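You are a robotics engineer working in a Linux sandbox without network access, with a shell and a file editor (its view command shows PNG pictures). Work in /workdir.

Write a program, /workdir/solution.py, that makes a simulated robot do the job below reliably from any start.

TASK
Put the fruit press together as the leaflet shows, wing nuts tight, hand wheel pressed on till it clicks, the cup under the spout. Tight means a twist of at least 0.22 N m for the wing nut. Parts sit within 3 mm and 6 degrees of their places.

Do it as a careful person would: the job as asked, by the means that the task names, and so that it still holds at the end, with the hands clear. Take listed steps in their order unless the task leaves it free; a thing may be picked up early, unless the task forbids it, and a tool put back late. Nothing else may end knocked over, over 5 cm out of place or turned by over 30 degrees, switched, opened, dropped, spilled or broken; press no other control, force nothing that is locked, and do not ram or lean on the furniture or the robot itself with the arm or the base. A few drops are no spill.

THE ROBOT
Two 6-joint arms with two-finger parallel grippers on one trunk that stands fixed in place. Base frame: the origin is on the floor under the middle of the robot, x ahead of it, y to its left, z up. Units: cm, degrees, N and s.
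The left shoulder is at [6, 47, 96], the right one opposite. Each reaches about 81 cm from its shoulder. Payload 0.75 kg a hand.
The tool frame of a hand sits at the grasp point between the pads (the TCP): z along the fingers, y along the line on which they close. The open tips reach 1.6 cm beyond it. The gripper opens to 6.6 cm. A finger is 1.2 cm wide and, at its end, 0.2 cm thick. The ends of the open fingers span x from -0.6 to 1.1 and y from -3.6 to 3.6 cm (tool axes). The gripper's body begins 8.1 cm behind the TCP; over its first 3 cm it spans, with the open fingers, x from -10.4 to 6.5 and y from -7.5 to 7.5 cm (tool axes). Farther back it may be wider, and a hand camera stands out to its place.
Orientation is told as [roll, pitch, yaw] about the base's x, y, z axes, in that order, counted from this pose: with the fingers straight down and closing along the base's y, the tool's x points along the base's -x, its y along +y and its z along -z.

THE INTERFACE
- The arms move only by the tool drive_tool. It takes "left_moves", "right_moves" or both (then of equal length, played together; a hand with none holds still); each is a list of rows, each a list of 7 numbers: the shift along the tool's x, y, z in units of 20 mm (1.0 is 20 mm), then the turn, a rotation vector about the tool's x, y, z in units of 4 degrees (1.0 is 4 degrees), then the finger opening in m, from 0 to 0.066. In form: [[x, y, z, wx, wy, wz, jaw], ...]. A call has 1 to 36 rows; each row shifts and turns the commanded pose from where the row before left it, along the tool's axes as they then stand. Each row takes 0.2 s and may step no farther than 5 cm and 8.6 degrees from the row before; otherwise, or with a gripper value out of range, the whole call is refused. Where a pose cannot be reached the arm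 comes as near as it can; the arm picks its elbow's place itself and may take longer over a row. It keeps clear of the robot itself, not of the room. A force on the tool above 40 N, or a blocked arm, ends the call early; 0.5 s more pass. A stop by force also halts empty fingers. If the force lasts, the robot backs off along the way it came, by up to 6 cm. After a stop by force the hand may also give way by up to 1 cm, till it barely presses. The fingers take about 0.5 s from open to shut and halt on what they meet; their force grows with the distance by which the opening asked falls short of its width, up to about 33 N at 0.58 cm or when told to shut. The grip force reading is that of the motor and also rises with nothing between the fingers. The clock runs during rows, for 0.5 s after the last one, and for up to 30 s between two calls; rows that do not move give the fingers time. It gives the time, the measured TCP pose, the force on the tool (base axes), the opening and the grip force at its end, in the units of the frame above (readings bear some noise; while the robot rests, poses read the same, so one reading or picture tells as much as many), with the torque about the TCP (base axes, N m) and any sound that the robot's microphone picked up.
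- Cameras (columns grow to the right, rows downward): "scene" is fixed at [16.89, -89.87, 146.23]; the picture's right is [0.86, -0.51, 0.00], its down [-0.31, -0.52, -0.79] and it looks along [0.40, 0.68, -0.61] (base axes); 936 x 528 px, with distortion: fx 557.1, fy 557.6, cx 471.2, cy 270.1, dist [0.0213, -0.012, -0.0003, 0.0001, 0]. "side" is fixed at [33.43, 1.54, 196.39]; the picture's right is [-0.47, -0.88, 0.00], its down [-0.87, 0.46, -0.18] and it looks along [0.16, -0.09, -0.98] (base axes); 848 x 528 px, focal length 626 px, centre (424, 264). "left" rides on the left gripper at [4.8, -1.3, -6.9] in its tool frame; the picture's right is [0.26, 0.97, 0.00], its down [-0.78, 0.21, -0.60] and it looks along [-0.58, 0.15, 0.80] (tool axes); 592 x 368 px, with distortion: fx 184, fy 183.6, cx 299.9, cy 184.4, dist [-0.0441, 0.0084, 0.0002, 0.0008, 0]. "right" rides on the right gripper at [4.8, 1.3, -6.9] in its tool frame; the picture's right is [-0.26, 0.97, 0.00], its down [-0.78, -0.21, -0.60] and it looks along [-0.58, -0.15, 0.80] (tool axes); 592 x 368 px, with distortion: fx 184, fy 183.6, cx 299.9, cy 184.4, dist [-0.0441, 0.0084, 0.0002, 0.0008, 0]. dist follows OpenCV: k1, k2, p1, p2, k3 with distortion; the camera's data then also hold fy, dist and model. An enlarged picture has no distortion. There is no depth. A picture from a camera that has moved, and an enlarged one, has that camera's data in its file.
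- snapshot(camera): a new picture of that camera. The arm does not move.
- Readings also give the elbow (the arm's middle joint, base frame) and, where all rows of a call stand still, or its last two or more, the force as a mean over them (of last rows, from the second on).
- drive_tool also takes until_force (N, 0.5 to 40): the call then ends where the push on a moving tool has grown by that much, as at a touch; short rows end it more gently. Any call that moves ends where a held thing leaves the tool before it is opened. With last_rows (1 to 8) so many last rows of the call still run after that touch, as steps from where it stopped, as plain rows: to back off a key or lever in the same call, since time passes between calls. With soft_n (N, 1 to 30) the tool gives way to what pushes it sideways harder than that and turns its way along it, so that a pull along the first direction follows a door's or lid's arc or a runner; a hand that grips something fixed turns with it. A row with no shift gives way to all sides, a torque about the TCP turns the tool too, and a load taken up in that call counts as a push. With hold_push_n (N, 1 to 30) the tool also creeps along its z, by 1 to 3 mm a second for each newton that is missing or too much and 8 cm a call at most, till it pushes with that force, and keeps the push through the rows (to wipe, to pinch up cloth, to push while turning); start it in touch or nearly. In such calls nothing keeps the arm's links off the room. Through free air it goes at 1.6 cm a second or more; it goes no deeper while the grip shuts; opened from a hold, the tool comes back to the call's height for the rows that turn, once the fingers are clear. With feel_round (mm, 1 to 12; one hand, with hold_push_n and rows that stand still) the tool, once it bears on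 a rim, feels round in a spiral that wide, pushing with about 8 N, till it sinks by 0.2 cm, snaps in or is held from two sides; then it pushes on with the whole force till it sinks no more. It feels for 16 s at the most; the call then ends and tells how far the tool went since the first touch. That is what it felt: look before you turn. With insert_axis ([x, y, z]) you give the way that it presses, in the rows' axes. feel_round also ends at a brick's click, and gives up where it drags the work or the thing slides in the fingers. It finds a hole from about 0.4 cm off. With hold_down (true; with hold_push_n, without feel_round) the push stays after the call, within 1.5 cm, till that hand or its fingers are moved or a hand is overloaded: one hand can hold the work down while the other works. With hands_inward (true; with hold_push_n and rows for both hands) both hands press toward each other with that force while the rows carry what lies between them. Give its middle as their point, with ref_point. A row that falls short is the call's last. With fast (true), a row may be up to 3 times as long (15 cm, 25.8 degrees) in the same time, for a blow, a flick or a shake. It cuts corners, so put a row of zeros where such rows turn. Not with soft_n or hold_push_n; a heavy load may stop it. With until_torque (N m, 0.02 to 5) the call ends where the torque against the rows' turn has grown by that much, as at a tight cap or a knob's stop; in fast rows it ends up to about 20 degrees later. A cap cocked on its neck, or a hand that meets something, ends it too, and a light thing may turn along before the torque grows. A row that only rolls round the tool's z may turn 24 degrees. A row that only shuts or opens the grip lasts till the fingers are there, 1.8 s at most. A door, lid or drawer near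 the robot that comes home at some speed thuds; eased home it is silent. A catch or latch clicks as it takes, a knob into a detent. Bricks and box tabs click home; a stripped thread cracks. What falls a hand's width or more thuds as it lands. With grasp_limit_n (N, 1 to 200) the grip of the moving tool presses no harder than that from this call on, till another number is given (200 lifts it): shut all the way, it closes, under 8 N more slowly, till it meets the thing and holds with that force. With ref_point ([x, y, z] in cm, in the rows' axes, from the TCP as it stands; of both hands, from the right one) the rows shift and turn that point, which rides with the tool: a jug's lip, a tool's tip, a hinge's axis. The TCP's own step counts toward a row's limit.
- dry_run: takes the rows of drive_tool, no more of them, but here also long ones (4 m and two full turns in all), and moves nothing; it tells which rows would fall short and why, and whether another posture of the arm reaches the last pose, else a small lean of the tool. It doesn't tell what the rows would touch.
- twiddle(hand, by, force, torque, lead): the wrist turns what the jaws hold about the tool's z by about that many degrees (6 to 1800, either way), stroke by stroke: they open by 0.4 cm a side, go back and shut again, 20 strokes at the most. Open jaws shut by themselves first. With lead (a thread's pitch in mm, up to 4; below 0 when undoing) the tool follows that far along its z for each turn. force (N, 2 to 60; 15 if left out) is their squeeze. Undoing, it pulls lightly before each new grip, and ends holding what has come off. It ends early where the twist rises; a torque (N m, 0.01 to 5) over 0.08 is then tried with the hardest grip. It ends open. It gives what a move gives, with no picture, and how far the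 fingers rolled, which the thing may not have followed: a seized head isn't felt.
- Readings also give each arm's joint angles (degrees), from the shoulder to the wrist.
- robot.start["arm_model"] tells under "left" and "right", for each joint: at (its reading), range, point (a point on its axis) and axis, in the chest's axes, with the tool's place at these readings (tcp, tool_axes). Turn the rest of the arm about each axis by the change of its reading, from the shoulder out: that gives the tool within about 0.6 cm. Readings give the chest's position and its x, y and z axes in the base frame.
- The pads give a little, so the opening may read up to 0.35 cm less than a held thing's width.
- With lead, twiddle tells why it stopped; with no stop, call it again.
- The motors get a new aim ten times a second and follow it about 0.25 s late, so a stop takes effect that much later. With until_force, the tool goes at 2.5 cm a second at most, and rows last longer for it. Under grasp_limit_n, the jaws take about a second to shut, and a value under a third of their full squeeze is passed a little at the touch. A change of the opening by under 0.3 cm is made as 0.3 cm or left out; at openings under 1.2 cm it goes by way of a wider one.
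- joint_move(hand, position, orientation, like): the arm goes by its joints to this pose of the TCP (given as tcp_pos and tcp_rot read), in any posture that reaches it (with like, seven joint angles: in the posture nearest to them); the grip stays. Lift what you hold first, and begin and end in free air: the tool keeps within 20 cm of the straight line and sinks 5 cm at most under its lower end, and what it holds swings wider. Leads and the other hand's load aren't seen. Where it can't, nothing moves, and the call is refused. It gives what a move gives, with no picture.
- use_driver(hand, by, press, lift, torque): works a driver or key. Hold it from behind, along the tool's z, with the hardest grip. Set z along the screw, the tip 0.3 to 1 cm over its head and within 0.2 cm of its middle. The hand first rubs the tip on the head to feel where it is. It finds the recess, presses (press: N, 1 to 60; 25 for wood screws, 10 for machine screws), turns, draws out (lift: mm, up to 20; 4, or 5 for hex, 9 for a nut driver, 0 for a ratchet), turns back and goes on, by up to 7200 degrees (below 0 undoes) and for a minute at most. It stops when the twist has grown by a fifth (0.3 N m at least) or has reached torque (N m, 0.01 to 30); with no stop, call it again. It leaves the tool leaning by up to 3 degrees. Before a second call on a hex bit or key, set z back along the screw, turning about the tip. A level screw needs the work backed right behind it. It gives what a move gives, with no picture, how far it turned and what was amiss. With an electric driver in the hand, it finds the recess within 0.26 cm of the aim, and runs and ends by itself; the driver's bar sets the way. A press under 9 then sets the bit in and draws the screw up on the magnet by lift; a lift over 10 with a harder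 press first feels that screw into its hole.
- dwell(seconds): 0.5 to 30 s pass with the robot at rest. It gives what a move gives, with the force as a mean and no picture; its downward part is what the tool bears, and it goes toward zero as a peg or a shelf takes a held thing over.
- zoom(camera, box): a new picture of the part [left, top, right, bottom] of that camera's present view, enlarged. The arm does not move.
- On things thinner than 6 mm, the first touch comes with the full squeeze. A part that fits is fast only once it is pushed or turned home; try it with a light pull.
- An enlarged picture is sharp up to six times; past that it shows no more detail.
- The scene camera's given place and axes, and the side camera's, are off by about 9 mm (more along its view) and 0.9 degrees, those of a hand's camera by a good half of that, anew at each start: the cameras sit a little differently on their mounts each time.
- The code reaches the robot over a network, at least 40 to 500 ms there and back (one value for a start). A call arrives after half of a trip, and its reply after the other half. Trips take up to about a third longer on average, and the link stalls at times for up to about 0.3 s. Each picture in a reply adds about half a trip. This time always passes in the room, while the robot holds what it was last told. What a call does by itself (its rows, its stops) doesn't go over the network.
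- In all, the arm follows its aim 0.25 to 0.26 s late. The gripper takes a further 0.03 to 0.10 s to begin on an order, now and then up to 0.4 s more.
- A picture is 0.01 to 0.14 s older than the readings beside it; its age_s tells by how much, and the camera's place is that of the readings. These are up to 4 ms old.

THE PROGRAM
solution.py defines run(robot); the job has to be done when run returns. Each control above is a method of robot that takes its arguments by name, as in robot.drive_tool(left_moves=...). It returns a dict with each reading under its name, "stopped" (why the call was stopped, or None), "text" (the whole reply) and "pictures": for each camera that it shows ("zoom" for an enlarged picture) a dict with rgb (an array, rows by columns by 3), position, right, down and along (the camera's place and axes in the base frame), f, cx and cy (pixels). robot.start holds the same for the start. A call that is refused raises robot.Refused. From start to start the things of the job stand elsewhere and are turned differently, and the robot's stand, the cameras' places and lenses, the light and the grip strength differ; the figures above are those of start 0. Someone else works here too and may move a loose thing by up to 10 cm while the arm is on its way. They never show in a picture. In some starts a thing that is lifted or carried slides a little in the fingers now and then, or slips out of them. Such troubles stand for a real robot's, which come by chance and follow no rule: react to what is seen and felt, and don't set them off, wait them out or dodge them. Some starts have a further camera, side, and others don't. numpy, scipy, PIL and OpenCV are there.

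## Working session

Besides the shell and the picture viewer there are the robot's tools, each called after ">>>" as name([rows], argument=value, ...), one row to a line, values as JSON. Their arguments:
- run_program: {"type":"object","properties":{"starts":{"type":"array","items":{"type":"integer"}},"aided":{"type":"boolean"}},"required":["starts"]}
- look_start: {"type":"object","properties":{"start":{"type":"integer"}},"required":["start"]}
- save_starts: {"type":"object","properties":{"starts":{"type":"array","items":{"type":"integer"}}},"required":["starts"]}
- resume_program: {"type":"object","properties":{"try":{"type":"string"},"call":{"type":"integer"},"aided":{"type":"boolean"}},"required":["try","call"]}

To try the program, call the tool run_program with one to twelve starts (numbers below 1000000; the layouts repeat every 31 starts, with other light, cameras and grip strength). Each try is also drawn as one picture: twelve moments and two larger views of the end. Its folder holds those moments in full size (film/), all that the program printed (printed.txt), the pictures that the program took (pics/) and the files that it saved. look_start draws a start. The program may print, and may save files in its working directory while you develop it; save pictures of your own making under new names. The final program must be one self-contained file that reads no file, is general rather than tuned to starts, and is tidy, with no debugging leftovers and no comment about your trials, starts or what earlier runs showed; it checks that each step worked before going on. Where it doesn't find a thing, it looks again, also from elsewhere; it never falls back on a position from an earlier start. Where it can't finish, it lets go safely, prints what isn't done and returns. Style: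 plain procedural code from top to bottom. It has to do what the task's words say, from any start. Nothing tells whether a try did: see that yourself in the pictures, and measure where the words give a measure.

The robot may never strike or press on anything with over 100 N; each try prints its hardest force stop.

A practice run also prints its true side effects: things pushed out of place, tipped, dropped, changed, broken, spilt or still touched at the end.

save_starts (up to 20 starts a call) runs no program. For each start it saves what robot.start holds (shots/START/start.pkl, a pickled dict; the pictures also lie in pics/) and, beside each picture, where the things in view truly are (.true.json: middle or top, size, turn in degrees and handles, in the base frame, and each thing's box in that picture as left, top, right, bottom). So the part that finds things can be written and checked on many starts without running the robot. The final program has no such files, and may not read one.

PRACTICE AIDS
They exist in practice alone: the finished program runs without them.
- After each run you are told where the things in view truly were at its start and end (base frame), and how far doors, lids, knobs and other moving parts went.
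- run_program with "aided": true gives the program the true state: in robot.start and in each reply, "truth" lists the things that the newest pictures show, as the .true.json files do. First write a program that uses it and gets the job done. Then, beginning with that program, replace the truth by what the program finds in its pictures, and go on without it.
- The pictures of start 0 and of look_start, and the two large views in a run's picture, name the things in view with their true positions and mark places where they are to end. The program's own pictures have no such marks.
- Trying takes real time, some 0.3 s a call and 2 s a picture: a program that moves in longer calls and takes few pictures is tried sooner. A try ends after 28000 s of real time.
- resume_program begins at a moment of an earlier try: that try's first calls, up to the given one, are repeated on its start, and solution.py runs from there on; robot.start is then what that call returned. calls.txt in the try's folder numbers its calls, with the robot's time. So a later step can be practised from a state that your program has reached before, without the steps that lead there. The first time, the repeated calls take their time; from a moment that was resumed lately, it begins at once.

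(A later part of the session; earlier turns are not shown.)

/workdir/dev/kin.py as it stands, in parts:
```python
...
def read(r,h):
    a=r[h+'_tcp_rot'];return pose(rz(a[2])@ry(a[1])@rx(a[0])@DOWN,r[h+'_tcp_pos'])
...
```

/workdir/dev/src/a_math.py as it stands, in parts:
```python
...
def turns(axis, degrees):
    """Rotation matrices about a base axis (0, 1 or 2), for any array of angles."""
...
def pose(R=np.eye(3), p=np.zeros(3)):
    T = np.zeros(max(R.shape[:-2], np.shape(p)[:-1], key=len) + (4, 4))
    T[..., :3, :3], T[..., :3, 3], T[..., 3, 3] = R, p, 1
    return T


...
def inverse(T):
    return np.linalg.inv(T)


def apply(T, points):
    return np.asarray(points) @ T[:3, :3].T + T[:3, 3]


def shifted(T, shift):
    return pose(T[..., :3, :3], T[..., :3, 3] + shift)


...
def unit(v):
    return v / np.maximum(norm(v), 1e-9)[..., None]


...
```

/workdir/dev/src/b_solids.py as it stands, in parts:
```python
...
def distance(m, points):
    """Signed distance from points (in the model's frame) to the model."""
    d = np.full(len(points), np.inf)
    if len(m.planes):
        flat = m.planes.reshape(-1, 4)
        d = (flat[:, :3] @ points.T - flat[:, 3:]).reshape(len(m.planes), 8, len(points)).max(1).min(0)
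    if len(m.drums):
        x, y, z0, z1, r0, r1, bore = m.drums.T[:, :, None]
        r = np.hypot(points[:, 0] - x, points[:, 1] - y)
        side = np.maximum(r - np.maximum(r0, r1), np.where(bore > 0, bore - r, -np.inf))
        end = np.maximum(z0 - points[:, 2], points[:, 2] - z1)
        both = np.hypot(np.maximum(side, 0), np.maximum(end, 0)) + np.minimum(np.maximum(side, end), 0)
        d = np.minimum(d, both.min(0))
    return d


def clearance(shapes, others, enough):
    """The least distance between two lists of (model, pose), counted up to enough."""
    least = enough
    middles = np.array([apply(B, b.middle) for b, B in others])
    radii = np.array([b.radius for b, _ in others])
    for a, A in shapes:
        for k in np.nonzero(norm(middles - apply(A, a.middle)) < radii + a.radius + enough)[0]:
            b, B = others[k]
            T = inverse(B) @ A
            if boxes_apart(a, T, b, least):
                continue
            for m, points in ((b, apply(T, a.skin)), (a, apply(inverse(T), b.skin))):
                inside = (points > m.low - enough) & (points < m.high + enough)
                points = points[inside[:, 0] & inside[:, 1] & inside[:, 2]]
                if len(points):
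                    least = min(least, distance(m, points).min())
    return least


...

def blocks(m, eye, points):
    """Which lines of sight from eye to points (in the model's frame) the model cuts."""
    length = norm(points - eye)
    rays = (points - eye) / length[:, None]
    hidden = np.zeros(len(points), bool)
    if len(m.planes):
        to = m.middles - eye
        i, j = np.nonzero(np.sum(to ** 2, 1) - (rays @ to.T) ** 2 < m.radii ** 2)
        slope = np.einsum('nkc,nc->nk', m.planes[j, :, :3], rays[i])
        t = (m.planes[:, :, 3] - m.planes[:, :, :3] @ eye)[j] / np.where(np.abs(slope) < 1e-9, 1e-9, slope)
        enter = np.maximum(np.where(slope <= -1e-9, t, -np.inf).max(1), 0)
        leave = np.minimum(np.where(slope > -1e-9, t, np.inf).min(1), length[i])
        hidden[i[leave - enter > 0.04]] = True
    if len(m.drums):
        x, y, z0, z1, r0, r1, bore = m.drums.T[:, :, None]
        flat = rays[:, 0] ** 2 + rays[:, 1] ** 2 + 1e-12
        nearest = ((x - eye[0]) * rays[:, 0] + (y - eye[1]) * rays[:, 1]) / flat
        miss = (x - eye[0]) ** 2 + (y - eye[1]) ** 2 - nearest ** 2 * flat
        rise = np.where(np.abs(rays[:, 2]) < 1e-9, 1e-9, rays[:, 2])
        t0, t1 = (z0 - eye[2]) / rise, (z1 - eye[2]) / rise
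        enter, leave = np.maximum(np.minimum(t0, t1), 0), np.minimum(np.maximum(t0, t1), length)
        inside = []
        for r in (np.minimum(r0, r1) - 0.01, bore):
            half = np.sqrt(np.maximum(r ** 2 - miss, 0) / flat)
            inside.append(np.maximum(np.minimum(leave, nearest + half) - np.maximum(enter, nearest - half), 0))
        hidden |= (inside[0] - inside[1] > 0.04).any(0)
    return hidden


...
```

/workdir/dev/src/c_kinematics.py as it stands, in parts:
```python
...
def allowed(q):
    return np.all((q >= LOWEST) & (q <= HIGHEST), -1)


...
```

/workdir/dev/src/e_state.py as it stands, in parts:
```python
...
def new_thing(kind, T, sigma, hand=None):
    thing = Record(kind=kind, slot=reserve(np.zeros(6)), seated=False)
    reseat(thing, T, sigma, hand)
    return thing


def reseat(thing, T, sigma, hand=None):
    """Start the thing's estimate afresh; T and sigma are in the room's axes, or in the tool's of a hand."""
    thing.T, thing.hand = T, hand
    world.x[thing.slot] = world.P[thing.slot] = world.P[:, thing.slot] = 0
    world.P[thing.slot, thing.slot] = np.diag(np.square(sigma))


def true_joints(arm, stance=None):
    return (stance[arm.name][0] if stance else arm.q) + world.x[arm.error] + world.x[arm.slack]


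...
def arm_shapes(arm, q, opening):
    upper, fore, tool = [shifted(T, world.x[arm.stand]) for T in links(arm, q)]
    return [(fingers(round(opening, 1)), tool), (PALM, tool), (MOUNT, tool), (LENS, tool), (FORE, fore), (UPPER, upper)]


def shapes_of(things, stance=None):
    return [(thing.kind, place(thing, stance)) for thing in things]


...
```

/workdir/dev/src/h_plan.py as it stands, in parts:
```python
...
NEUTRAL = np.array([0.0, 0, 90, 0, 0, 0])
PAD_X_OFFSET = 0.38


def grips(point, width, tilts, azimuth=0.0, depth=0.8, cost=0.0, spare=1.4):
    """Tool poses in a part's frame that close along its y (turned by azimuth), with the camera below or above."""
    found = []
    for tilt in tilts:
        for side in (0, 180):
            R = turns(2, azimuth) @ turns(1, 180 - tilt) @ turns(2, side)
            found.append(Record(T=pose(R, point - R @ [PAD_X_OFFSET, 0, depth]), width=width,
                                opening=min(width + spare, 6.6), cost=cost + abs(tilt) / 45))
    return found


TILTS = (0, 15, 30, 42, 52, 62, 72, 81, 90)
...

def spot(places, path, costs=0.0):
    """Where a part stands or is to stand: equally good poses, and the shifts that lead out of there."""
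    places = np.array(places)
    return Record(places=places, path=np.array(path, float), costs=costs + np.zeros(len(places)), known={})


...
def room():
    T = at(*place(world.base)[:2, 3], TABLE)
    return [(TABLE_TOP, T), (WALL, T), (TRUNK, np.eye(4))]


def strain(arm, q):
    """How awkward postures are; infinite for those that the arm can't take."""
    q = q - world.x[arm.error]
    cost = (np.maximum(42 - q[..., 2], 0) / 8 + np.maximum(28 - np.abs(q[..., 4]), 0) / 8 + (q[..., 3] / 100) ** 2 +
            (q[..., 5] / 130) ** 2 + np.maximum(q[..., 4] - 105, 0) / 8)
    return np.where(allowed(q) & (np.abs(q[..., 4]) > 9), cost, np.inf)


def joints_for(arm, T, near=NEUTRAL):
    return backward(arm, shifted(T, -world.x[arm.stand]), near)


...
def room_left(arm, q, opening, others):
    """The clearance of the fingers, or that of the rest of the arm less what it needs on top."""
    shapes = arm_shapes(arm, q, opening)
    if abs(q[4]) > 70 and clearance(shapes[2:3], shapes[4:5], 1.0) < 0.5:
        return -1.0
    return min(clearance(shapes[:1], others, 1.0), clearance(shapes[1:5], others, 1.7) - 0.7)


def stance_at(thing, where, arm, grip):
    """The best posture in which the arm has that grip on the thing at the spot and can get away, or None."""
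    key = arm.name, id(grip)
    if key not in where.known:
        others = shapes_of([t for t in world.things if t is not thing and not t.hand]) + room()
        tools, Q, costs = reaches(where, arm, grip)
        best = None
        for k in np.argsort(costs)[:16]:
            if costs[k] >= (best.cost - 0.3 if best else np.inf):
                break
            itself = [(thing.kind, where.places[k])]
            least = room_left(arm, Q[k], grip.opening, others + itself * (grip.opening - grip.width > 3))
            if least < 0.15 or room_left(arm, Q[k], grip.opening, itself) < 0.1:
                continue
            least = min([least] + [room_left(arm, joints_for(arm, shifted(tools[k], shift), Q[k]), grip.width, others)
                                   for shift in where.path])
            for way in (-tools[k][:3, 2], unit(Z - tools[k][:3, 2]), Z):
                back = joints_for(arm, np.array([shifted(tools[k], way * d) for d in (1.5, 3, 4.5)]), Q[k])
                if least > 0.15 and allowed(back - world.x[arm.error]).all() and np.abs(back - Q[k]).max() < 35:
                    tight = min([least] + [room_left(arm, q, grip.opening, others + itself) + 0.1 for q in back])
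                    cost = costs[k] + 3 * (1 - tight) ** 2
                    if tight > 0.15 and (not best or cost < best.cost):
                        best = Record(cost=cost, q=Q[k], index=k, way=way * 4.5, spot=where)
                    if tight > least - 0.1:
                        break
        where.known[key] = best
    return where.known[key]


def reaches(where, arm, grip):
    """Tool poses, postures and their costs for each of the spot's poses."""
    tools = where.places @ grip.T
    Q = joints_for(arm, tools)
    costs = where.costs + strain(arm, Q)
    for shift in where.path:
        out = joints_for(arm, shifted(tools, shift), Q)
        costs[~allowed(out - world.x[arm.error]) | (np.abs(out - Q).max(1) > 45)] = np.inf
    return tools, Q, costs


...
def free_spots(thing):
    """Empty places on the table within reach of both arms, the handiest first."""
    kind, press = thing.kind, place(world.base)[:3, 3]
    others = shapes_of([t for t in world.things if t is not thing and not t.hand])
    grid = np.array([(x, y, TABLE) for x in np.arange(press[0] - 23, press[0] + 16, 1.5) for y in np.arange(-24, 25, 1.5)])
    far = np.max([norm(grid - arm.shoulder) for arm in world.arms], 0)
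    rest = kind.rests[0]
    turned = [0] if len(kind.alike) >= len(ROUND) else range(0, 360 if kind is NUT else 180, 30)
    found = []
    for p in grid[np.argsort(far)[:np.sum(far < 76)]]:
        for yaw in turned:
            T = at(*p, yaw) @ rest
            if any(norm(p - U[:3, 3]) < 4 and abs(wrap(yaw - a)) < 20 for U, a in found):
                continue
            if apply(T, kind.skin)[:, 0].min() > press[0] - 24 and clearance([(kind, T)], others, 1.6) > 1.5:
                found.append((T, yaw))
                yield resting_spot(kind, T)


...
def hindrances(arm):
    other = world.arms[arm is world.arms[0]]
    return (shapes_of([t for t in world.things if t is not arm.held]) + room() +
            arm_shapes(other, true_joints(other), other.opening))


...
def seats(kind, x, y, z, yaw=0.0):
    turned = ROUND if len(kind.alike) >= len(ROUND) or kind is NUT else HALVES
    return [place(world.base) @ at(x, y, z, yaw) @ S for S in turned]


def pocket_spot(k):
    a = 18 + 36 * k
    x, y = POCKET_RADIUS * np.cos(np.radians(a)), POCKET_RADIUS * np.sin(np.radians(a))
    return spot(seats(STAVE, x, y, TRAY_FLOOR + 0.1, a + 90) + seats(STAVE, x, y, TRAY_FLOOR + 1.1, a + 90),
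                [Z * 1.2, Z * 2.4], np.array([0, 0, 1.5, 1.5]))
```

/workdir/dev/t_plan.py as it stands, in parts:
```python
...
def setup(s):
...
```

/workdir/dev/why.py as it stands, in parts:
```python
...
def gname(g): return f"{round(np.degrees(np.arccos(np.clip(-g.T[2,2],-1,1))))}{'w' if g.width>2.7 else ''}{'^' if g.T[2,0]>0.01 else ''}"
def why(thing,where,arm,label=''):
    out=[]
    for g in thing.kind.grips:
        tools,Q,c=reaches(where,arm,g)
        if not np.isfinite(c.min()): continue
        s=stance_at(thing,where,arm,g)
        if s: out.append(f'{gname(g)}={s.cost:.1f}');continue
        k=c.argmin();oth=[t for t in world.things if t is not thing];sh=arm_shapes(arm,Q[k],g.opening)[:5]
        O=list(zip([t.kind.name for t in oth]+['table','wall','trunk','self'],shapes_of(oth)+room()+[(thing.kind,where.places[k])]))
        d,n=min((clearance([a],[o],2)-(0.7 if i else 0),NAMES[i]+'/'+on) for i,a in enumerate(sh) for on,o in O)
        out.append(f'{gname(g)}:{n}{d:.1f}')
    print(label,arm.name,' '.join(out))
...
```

```bash
cd /workdir/dev; python - <<'EOF'
s=open('src/b_solids.py').read()
a=s.index('def clearance(');b=s.index('def blocks(')
s=s[:a]+'''def scenery(shapes):
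    """A list of (model, pose), made ready for many tests of clearance."""
    return Record(shapes=shapes, into=inverse(np.array([T for _, T in shapes])),
                  middles=np.array([m.middle for m, _ in shapes]), halves=np.array([m.high - m.middle for m, _ in shapes]))


def clearance(shapes, others, enough):
    """The least distance from a list of (model, pose) to a scenery, counted up to enough."""
    least = enough
    for a, A in shapes:
        T = others.into @ A
        R, half = T[:, :3, :3], a.high - a.middle
        offset = R @ a.middle + T[:, :3, 3] - others.middles
        apart = np.maximum(np.abs(offset) - np.abs(R) @ half - others.halves,
                           np.abs(offset[:, None] @ R)[:, 0] - (others.halves[:, None] @ np.abs(R))[:, 0] - half).max(1)
        for k in np.nonzero(apart < least)[0]:
            b = others.shapes[k][0]
            for m, points in ((b, apply(T[k], a.skin)), (a, apply(inverse(T[k]), b.skin))):
                inside = np.abs(points - m.middle) < m.high - m.middle + max(least, 0)
                points = points[inside[:, 0] & inside[:, 1] & inside[:, 2]]
                if len(points):
                    least = min(least, distance(m, points).min())
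            if least < 0:
                return least
    return least


'''+s[b:]
s=s.replace('''    if len(m.planes):
        flat = m.planes.reshape(-1, 4)
        d = (flat[:, :3] @ points.T - flat[:, 3:]).reshape(len(m.planes), 8, len(points)).max(1).min(0)''','''    if len(m.planes):
        d = (m.planes[:, :, :3] @ points.T - m.planes[:, :, 3:]).max(1).min(0)''')
open('src/b_solids.py','w').write(s)
s=open('src/h_plan.py').read()
s=s.replace('''def grips(point, width, tilts, azimuth=0.0, depth=0.8, cost=0.0, spare=1.4):''','''def grips(point, width, tilts, azimuth=0.0, depth=0.8, cost=0.0, spare=1.4, floor=-9.0):''')
s=s.replace('''            found.append(Record(T=pose(R, point - R @ [PAD_X_OFFSET, 0, depth]), width=width,
                                opening=min(width + spare, 6.6), cost=cost + abs(tilt) / 45))''','''            T = pose(R, point - R @ [PAD_X_OFFSET, 0, depth])
            T[2, 3] += max(floor - apply(T, [(-0.11, 0, 1.6), (0.85, 0, 1.6)])[:, 2].min(), 0)
            found.append(Record(T=T, width=width, opening=min(width + spare, 6.6), cost=cost + abs(tilt) / 45))''')
a=s.index('TILTS = ');b=s.index('def spot(')
s=s[:a]+'''TILTS = (0, 12, 24, 33, 42, 50, 58, 66, 74, 82, 90)
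ROUND = [at(yaw=a) for a in range(0, 360, 12)]
HALVES = [at(), at(yaw=180)]
STRAINER.alike, STRAINER.grips = ROUND, grips([0, 0, 2.25], 1.58, TILTS[:9], depth=0.9, spare=2)
HOOP.alike, HOOP.grips = ROUND, grips([0, 5.68, 0.7], 1.84, range(-56, 57, 8), depth=1.05, floor=0.35)
WHEEL.alike, WHEEL.grips = ROUND, grips([0, 0, 2.1], 2.56, TILTS, depth=1.0, spare=2)
CUP.alike, CUP.grips = ROUND, grips([0, 0, 2.2], 5.18, TILTS[2:9], depth=0.9)
SLEEVE.alike = ROUND + [at(z=SLEEVE_LENGTH) @ pose(turns(0, 180)) @ T for T in ROUND]
SLEEVE.grips = grips([0, 0, 4.8], 2.0, TILTS, depth=0.7, spare=2)
YOKE.alike = HALVES
YOKE.grips = [g for a in range(0, 180, 15) for g in grips([0, 0, 7.8], 1.26, TILTS[4:], a, 0.7, spare=2.4) +
              grips([0, 0, 10.0], 0.94, TILTS[-2:], a, 0.9, 2, 2.4)]
STAVE.alike = HALVES + [at(z=STAVE_LENGTH) @ pose(turns(0, 180)) @ T for T in HALVES]
STAVE.grips = (grips([0, 0, 7.8], 1.0, TILTS, depth=0.6) + grips([-0.8, 0, 8.3], 1.0, TILTS[1:], depth=1.0, cost=1) +
               grips([0, 0, 8.0], 2.8, TILTS, 90, 0.9, 0.5, 1.0) + grips([0, 0, 8.5], 2.8, TILTS[2:], 90, 1.2, 1.2, 0.9))
NUT.alike = HALVES
NUT.grips = grips([0, 0, 1.5], 3.4, TILTS[2:], 90, 1.15, spare=1.6)


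'''+s[b:]
s=s.replace("(np.abs(q[..., 4]) > 9)","(np.abs(q[..., 4]) > 5)")
s=s.replace("clearance(shapes[2:3], shapes[4:5], 1.0)","clearance(shapes[2:3], scenery(shapes[4:5]), 1.0)")
a=s.index('def stance_at(');b=s.index('def reaches(')
s=s[:a]+'''def stance_at(thing, where, arm, grip):
    """The best posture in which the arm has that grip on the thing at the spot and can get away, or None."""
    key = arm.name, id(grip)
    if key not in where.known:
        around = shapes_of([t for t in world.things if t is not thing and not t.hand]) + room()
        others, best = scenery(around), None
        tools, Q, costs = reaches(where, arm, grip)
        for k in np.argsort(costs)[:16]:
            if costs[k] >= (best.cost - 0.3 if best else np.inf):
                break
            least = room_left(arm, Q[k], grip.opening, others)
            for shift in where.path:
                if least > TIGHT:
                    least = min(least, room_left(arm, joints_for(arm, shifted(tools[k], shift), Q[k]), grip.width, others))
            if least <= TIGHT:
                continue
            everything = scenery(around + [(thing.kind, where.places[k])])
            for way in (-tools[k][:3, 2], unit(Z - tools[k][:3, 2]), Z):
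                back = joints_for(arm, shifted(tools[k], np.outer([0, 1.5, 3, 4.5], way)), Q[k])
                tight = least if allowed(back - world.x[arm.error]).all() and np.abs(back - Q[k]).max() < 35 else 0
                for q in back:
                    if tight > TIGHT:
                        tight = min(tight, room_left(arm, q, grip.opening, everything) + 0.1)
                cost = costs[k] + 3 * (1 - tight) ** 2
                if tight > TIGHT and (not best or cost < best.cost - 0.2):
                    best = Record(cost=cost, q=Q[k], index=k, way=way * 4.5, spot=where)
                if tight > min(least - 0.1, 0.5):
                    break
        where.known[key] = best
    return where.known[key]


'''+s[b:]
s=s.replace("PAD_X_OFFSET = 0.38","PAD_X_OFFSET = 0.38\nTIGHT = 0.12")
s=s.replace('''    return min(clearance(shapes[:1], others, 1.0), clearance(shapes[1:5], others, 1.7) - 0.7)''','''    least = clearance(shapes[1:5], others, 1.5) - 0.5
    return clearance(shapes[:1], others, least) if least > 0 else least''')
s=s.replace('''    tools = where.places @ grip.T
    Q = joints_for(arm, tools)
    costs = where.costs + strain(arm, Q)
    for shift in where.path:
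        out = joints_for(arm, shifted(tools, shift), Q)
        costs[~allowed(out - world.x[arm.error]) | (np.abs(out - Q).max(1) > 45)] = np.inf
    return tools, Q, costs''','''    key = 'reach', arm.name, id(grip)
    if key not in where.known:
        tools = where.places @ grip.T
        Q = joints_for(arm, tools)
        costs = where.costs + strain(arm, Q)
        if costs.min() < np.inf:
            out = joints_for(arm, shifted(tools, where.path[-1]), Q)
            costs[~allowed(out - world.x[arm.error]) | (np.abs(out - Q).max(1) > 60)] = np.inf
        where.known[key] = tools, Q, costs
    return where.known[key]''')
s=s.replace("others = shapes_of([t for t in world.things if t is not thing and not t.hand])\n    grid","others = scenery(shapes_of([t for t in world.things if t is not thing and not t.hand]))\n    grid")
s=s.replace("if apply(T, kind.skin)[:, 0].min() > press[0] - 24 and clearance([(kind, T)], others, 1.6) > 1.5:","if clearance([(kind, T)], others, 1.1) > 1:")
s=s.replace("np.arange(press[0] - 23,","np.arange(press[0] - 22,")
s=s.replace('''    return (shapes_of([t for t in world.things if t is not arm.held]) + room() +
            arm_shapes(other, true_joints(other), other.opening))''','''    return scenery(shapes_of([t for t in world.things if t is not arm.held]) + room() +
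                   arm_shapes(other, true_joints(other), other.opening))''')
a=s.index("    return spot(seats(STAVE")
s=s[:a]+'''    return spot([T for up in (0.1, 0.8, 1.45) for T in seats(STAVE, x, y, TRAY_FLOOR + up, a + 90)],
                [Z * 1.2, Z * 2.4], np.repeat([0, 1.2, 3], 2))
'''
open('src/h_plan.py','w').write(s)
s=open('why.py').read()
s=s.replace("clearance([a],[o],2)-(0.7 if i else 0)","clearance([a],scenery([o]),2)-(0.5 if i else 0)")
open('why.py','w').write(s)
EOF
cat > t_pock.py <<'EOF'
from why import *
for px,py in ((45,0),(45,-10),(50,0),(50,-5),(50,-10),(55,0),(55,-5),(55,-10),(60,-5),(60,-10),(65,5),(65,0)):
    if hash((px,py))%1==0 and (len(sys.argv)<2 or (px in (45,55,65))==(sys.argv[1]=='a')):
        setup(0);world.things[:]=[world.base];reseat(world.base,at(px,py,74),STANDING)
        S=[new_thing(STAVE,pocket_spot(k).places[0]@at(z=-.1),STANDING) for k in range(10)];print(px,py)
        for a in world.arms:
            row=[]
            for k in range(10):
                cell=[]
                for full in (1,0):
                    world.things[:]=[world.base]+(S if full else []);w=pocket_spot(k);best=None
                    for b,g in sorted([(g.cost+reaches(w,a,g)[2].min(),g) for g in STAVE.grips],key=lambda x:x[0]):
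                        if b>=(best[0] if best else 99): break
                        s=stance_at(S[k],w,a,g)
                        if s and (not best or s.cost+g.cost<best[0]): best=(s.cost+g.cost,gname(g)+'_'*(s.index//2))
                    cell.append(f'{best[1]}:{best[0]:.0f}' if best else '-')
                row.append(cell[0] if cell[0]==cell[1] else '/'.join(cell))
            print('  ',a.name[0],' '.join(f'{k}){c}' for k,c in enumerate(row) if c!='-'),flush=True)
EOF
export OMP_NUM_THREADS=1; time (timeout 550 python t_pock.py a > /tmp/a.txt 2>&1 &  timeout 550 python t_pock.py b > /tmp/b.txt 2>&1; wait); cat /tmp/a.txt /tmp/b.txt
```

```text
45 0
   r 0)33w__:6/33w:2 1)33w__:6/33w:2 2)42:4/33w:2 3)24:1 4)12:0 5)0:0 6)0:1 7)33^:3/0w:1 8)12:2 9)24^:4/50w^:3
   l 0)24^:4/50w^:3 1)12:2 2)33^:3/0w:1 3)0:1 4)0:0 5)12:0 6)24:1 7)42:4/33w:2 8)33w__:6/33w:2 9)33w__:6/33w:2
45 -10
   r 0)12:1 1)24w__:6/12w:2 2)33^:3/12w:1 3)0:0 4)0:0 5)0:0 6)0:1/0:0 7)33^:3/0w:1 8)0:0 9)0:0
   l 2)42:3/42:2 3)24w__:6/24w:2 4)42w_:6/33w:2 5)33:2/33:1 6)42:4/50:2 7)-/58w_:7 8)50w__:7/50w:3 9)66w^__:8/74w:4
55 0
   r 0)50w__:8/58w:3 1)50w__:7/50w:2 3)33:2/42:1 4)33:2/33:1 5)24w__:6/24w:2 6)24w__:6/24w:2 7)33:3/42:2
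   l 2)33:3/42:2 3)24w__:6/24w:2 4)24w__:6/24w:2 5)33:2/33:1 6)33:2/42:1 8)50w__:7/50w:2 9)50w__:8/58w:3
55 -5
   r 0)42w__:7/42w:2 1)42w__:6/42w:2 2)50_:5/50:2 3)24:1 4)24:1 5)12:2/12w:1 6)24:2/24^:1 7)33:3/42:2 9)66w^__:8/66w:4
   l 2)42:4/50:2 3)42w_:6/33w:2 4)42w_:6/33w:2 5)42_:3/33:3 6)50_:4/50:1 8)58w^__:9/82w:4
55 -10
   r 0)33w__:6/33w:2 1)33w__:6/33w:2 2)33:3/42:2 3)24:1 4)12:1 5)0:1/0:0 6)0:1/0:0 7)33:3/42:2 8)12:2 9)24^:4/42w:2
   l 2)58w^_:8/74w^:4 3)42w_:6/42w:2 4)50w_:6/50w:3 6)58_:7/82:3
65 5
   r 3)74__:11/74^__:9 5)58w_:6/58w:3 6)50w_:6/50w:3
   l 2)42:3/42:2 3)42w_:6/33w:2 4)42w_:6/33w:2 5)42:4/42_:4 6)50_:4/50:2 8)66w^__:10/74w_:7 9)66w^__:10/74w:6
65 0
   r 3)58__:6/58:3 5)42w_:6/42w:2 6)42w_:6/42w:2 7)58_:6/58:3
   l 2)58_:6/58:3 3)42w_:6/42w:2 4)42w_:6/42w:2 6)58__:6/58:3
50 0
   r 0)42w__:7/42w:2 1)42w__:6/42w:2 2)50_:6/66^:3 3)24:2/33:1 4)24:1 5)12:1/12^:1 6)33^:4/12w:2 7)33:3/42:2
   l 2)33:3/42:2 3)33^:4/12w:2 4)12:1/12w:1 5)24:1 6)24:2/33:1 7)50_:6/66^:3 8)42w__:6/42w:2 9)42w__:7/42w:2
50 -5
   r 0)33w__:6/33w:2 1)33w__:6/33w:2 2)42:3/42:2 3)24:1 4)12:1 5)0:0 6)0:1/0:0 7)33:3/0w:1 8)12:2 9)24^:4/42w:2
   l 2)33:3/42:2 3)24w__:6/24w:2 4)24w__:6/24w:2 5)33:2/33:1 6)42:3/42:1 7)-/58w_:7 8)50w__:7/50w:2 9)58w^__:8/58w:3
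50 -10
   r 0)24w__:6/24w:2 1)24w__:6/24w:2 2)33:3/42:2 3)12:0 4)0:0 5)0:0 6)0:1/0:0 7)33:3/0w:1 8)12:2 9)12:1
   l 2)50_:5/58:2 3)42w_:6/33w:2 4)42w_:6/42w:2 5)42_:3 6)50_:5/58:2 8)-/82w:4
60 -5
   r 0)50w__:8/58w:3 1)50w__:7/50w:3 2)58_:7/66^:4 3)33:2/42:1 4)33:2/33:1 5)24w__:6/24w:2 6)42w_:6/24w:2 7)33:3/42:2
   l 2)58_:7/66^:3 3)42w_:6/42w:2 4)50w_:6/42w:2 6)58_:6/58:3
60 -10
   r 0)42w__:7/42w:2 1)42w__:7/42w:2 2)42:4/50:2 3)24:1 4)24:1 5)24^:4/12w:1 6)24:2/33:1 7)33:3/42:2 9)58w^__:8/66w:4
   l 3)50w_:6/50w:3 4)58w_:7/66w:3
real	0m37.774s
user	1m0.063s
sys	0m0.260s
```

```bash
cd /workdir/dev; wc -l src/*.py *.py; cat src/a_math.py src/b_solids.py
```

```text
   81 src/a_math.py
  160 src/b_solids.py
   62 src/c_kinematics.py
  104 src/d_parts.py
  113 src/e_state.py
  151 src/f_vision.py
   96 src/g_search.py
  234 src/h_plan.py
    0 b_patch.py
  124 b_solids_old.py
   27 cam.py
   21 cols.py
   27 cover.py
   23 dbg.py
   24 exp_util.py
   37 fitfing.py
   54 kin.py
   26 layouts.py
    5 load.py
   28 meas1.py
   17 meas2.py
   33 meas3.py
   32 meas4.py
   35 meas5.py
   47 models0.py
    9 show.py
   36 t_plan.py
   18 t_pock.py
   25 t_search.py
   10 tri.py
   80 vis0.py
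   25 why.py
 1764 total
from functools import lru_cache
from types import SimpleNamespace as Record

import cv2
import numpy as np
from scipy.spatial.transform import Rotation

cv2.setNumThreads(1)

# ---------------------------------------------------------------- poses (cm, degrees)

X, Y, Z = np.eye(3)


def rot(vector):
    return cv2.Rodrigues(np.radians(np.asarray(vector, float)))[0]


def rotvec(R):
    return np.degrees(Rotation.from_matrix(R).as_rotvec())


def turns(axis, degrees):
    """Rotation matrices about a base axis (0, 1 or 2), for any array of angles."""
    c, s = np.cos(np.radians(degrees)), np.sin(np.radians(degrees))
    R = np.zeros(np.shape(degrees) + (3, 3))
    i, j = (axis + 1) % 3, (axis + 2) % 3
    R[..., axis, axis], R[..., i, i], R[..., j, j], R[..., i, j], R[..., j, i] = 1, c, c, -s, s
    return R


def pose(R=np.eye(3), p=np.zeros(3)):
    T = np.zeros(max(R.shape[:-2], np.shape(p)[:-1], key=len) + (4, 4))
    T[..., :3, :3], T[..., :3, 3], T[..., 3, 3] = R, p, 1
    return T


def at(x=0.0, y=0.0, z=0.0, yaw=0.0):
    return pose(turns(2, yaw), (x, y, z))


def inverse(T):
    return np.linalg.inv(T)


def apply(T, points):
    return np.asarray(points) @ T[:3, :3].T + T[:3, 3]


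def shifted(T, shift):
    return pose(T[..., :3, :3], T[..., :3, 3] + shift)


def nudged(T, step):
    """T shifted by step[:3] and turned about its own origin by step[3:], both in world axes."""
    return pose(rot(step[3:]) @ T[:3, :3], T[:3, 3] + step[:3])


def gap(A, B):
    """The step that nudges pose A onto pose B."""
    return np.r_[B[:3, 3] - A[:3, 3], rotvec(B[:3, :3] @ A[:3, :3].T)]


def norm(v):
    return np.sqrt(np.einsum('...i,...i', v, v))


def unit(v):
    return v / np.maximum(norm(v), 1e-9)[..., None]


def heading(v):
    return np.degrees(np.arctan2(v[1], v[0]))


def wrap(angle, period=360.0):
    return (angle + period / 2) % period - period / 2


def lean(T):
    return np.degrees(np.arccos(np.clip(T[2, 2], -1, 1)))


# ---------------------------------------------------------------- solid models
# A model is a set of convex solids and upright drums. Its marks are what a camera can see of it: rows
# of point, direction and flank. A mark with a flank lies that far beside a drum's axis, on its outline.

def spaced(a, b, step):
    n = int(np.clip(round(norm(b - a) / step), 2, 25 / step))
    return a + np.outer((np.arange(n) + 0.5) / n, b - a)


def line(a, b, flanks=(0.0, 0.0)):
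    a, b = np.array(a, float), np.array(b, float)
    points = spaced(a, b, 0.2)
    return Record(marks=np.c_[points, np.tile(unit(b - a), (len(points), 1)), np.linspace(*flanks, len(points))])


def circle(r, z, x=0.0, y=0.0):
    a = np.linspace(0, 2 * np.pi, int(10 * np.pi * r), endpoint=False)
    return Record(marks=np.c_[x + r * np.cos(a), y + r * np.sin(a), z + 0 * a, -np.sin(a), np.cos(a), 0 * a, 0 * a])


def loft(low, high, marked=True):
    """The convex solid between two matching polygons of up to six corners."""
    low, high = np.array(low, float), np.array(high, float)
    corners = np.vstack([low, high])
    ahead_low, ahead_high = np.roll(low, -1, 0), np.roll(high, -1, 0)
    ends = [np.cross(face[1] - face[0], face[2] - face[1]) for face in (low, high)]
    normals = unit(np.vstack([ends, np.cross(ahead_high - low, high - ahead_low)]))
    normals *= np.sign(np.sum(normals * (np.vstack([low[0], high[0], low]) - corners.mean(0)), 1))[:, None]
    edges = list(zip(np.vstack([low, high, low]), np.vstack([ahead_low, ahead_high, high])))
    return Record(planes=np.resize(np.c_[normals, (normals @ corners.T).max(1)], (8, 4)), corners=corners,
                  skin=np.vstack([corners] + [spaced(a, b, 0.7) for a, b in edges]),
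                  marks=np.vstack([line(a, b).marks for a, b in edges]) if marked else np.zeros((0, 7)))


def prism(outline, z0, z1, place=np.eye(4), marked=True):
    return loft(*[apply(place, [(x, y, z) for x, y in outline]) for z in (z0, z1)], marked)


def box(x0, x1, y0, y1, z0, z1, place=np.eye(4), marked=True):
    return prism([(x0, y0), (x1, y0), (x1, y1), (x0, y1)], z0, z1, place, marked)


def drum(r, z0, z1, x=0.0, y=0.0, bore=0.0, r_top=None, marked=True):
    """An upright cylinder, cone or tube."""
    r_top = r_top or r
    edges = [circle(r, z0, x, y), circle(r_top, z1, x, y)] + [circle(bore, z, x, y) for z in (z0, z1)]
    if z1 - z0 > 0.45:
        edges += [line((x, y, z0), (x, y, z1), (side * r, side * r_top)) for side in (1, -1)]
    rings = [circle(max(r, r_top), z, x, y) for z in np.linspace(z0, z1, 2 + int((z1 - z0) / max(r, 0.7)))]
    return Record(drum=[x, y, z0, z1, r, r_top, bore], skin=np.vstack([c.marks[::2, :3] for c in rings]),
                  marks=np.vstack([e.marks for e in edges]) if marked else np.zeros((0, 7)))


def model(*solids, **traits):
    convex = [s for s in solids if hasattr(s, 'planes')]
    m = Record(planes=np.array([s.planes for s in convex]).reshape(-1, 8, 4),
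               middles=np.array([s.corners.mean(0) for s in convex]).reshape(-1, 3),
               radii=np.array([norm(s.corners - s.corners.mean(0)).max() for s in convex]),
               drums=np.array([s.drum for s in solids if hasattr(s, 'drum')]).reshape(-1, 7),
               skin=np.vstack([s.skin for s in solids if hasattr(s, 'skin')]), **traits)
    marks = np.vstack([s.marks for s in solids])
    marks = marks[(distance(m, marks[:, :3]) > -0.03) | (marks[:, 6] != 0)]
    m.marks = marks[np.random.default_rng(0).permutation(len(marks))]
    m.low, m.high = m.skin.min(0), m.skin.max(0)
    m.middle = (m.low + m.high) / 2
    m.radius = norm(m.skin - m.middle).max()
    return m


def distance(m, points):
    """Signed distance from points (in the model's frame) to the model."""
    d = np.full(len(points), np.inf)
    if len(m.planes):
        d = (m.planes[:, :, :3] @ points.T - m.planes[:, :, 3:]).max(1).min(0)
    if len(m.drums):
        x, y, z0, z1, r0, r1, bore = m.drums.T[:, :, None]
        r = np.hypot(points[:, 0] - x, points[:, 1] - y)
        side = np.maximum(r - np.maximum(r0, r1), np.where(bore > 0, bore - r, -np.inf))
        end = np.maximum(z0 - points[:, 2], points[:, 2] - z1)
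        both = np.hypot(np.maximum(side, 0), np.maximum(end, 0)) + np.minimum(np.maximum(side, end), 0)
        d = np.minimum(d, both.min(0))
    return d


def scenery(shapes):
    """A list of (model, pose), made ready for many tests of clearance."""
    return Record(shapes=shapes, into=inverse(np.array([T for _, T in shapes])),
                  middles=np.array([m.middle for m, _ in shapes]), halves=np.array([m.high - m.middle for m, _ in shapes]))


def clearance(shapes, others, enough):
    """The least distance from a list of (model, pose) to a scenery, counted up to enough."""
    least = enough
    for a, A in shapes:
        T = others.into @ A
        R, half = T[:, :3, :3], a.high - a.middle
        offset = R @ a.middle + T[:, :3, 3] - others.middles
        apart = np.maximum(np.abs(offset) - np.abs(R) @ half - others.halves,
                           np.abs(offset[:, None] @ R)[:, 0] - (others.halves[:, None] @ np.abs(R))[:, 0] - half).max(1)
        for k in np.nonzero(apart < least)[0]:
            b = others.shapes[k][0]
            for m, points in ((b, apply(T[k], a.skin)), (a, apply(inverse(T[k]), b.skin))):
                inside = np.abs(points - m.middle) < m.high - m.middle + max(least, 0)
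                points = points[inside[:, 0] & inside[:, 1] & inside[:, 2]]
                if len(points):
                    least = min(least, distance(m, points).min())
            if least < 0:
                return least
    return least


def blocks(m, eye, points):
    """Which lines of sight from eye to points (in the model's frame) the model cuts."""
    length = norm(points - eye)
    rays = (points - eye) / length[:, None]
    hidden = np.zeros(len(points), bool)
    if len(m.planes):
        to = m.middles - eye
        i, j = np.nonzero(np.sum(to ** 2, 1) - (rays @ to.T) ** 2 < m.radii ** 2)
        slope = np.einsum('nkc,nc->nk', m.planes[j, :, :3], rays[i])
        t = (m.planes[:, :, 3] - m.planes[:, :, :3] @ eye)[j] / np.where(np.abs(slope) < 1e-9, 1e-9, slope)
        enter = np.maximum(np.where(slope <= -1e-9, t, -np.inf).max(1), 0)
        leave = np.minimum(np.where(slope > -1e-9, t, np.inf).min(1), length[i])
        hidden[i[leave - enter > 0.04]] = True
    if len(m.drums):
        x, y, z0, z1, r0, r1, bore = m.drums.T[:, :, None]
        flat = rays[:, 0] ** 2 + rays[:, 1] ** 2 + 1e-12
        nearest = ((x - eye[0]) * rays[:, 0] + (y - eye[1]) * rays[:, 1]) / flat
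        miss = (x - eye[0]) ** 2 + (y - eye[1]) ** 2 - nearest ** 2 * flat
        rise = np.where(np.abs(rays[:, 2]) < 1e-9, 1e-9, rays[:, 2])
        t0, t1 = (z0 - eye[2]) / rise, (z1 - eye[2]) / rise
        enter, leave = np.maximum(np.minimum(t0, t1), 0), np.minimum(np.maximum(t0, t1), length)
        inside = []
        for r in (np.minimum(r0, r1) - 0.01, bore):
            half = np.sqrt(np.maximum(r ** 2 - miss, 0) / flat)
            inside.append(np.maximum(np.minimum(leave, nearest + half) - np.maximum(enter, nearest - half), 0))
        hidden |= (inside[0] - inside[1] > 0.04).any(0)
    return hidden


def hidden_by(shapes, eye, points):
    hidden = np.zeros(len(points), bool)
    rays = unit(points - eye)
    for m, T in shapes:
        near = ~hidden & (norm(np.cross(apply(T, m.middle) - eye, rays)) < m.radius)
        if near.any():
            hidden[near] = blocks(m, apply(inverse(T), eye), apply(inverse(T), points[near]))
    return hidden


def seen_from(marks, eye):
    """Where the marks lie for an eye (or an array of eyes) in the model's frame."""
    points, along, flank = marks[:, :3], marks[:, 3:6], marks[:, 6:]
    back = eye[..., None, :] - points
    back = back - along * np.sum(back * along, -1, keepdims=True)
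    near = np.minimum(np.abs(flank) / np.maximum(norm(back), 1e-6)[..., None], 1)
    back = unit(back)
    return points + np.abs(flank) * near * back + flank * np.sqrt(1 - near ** 2) * np.cross(along, back)
```

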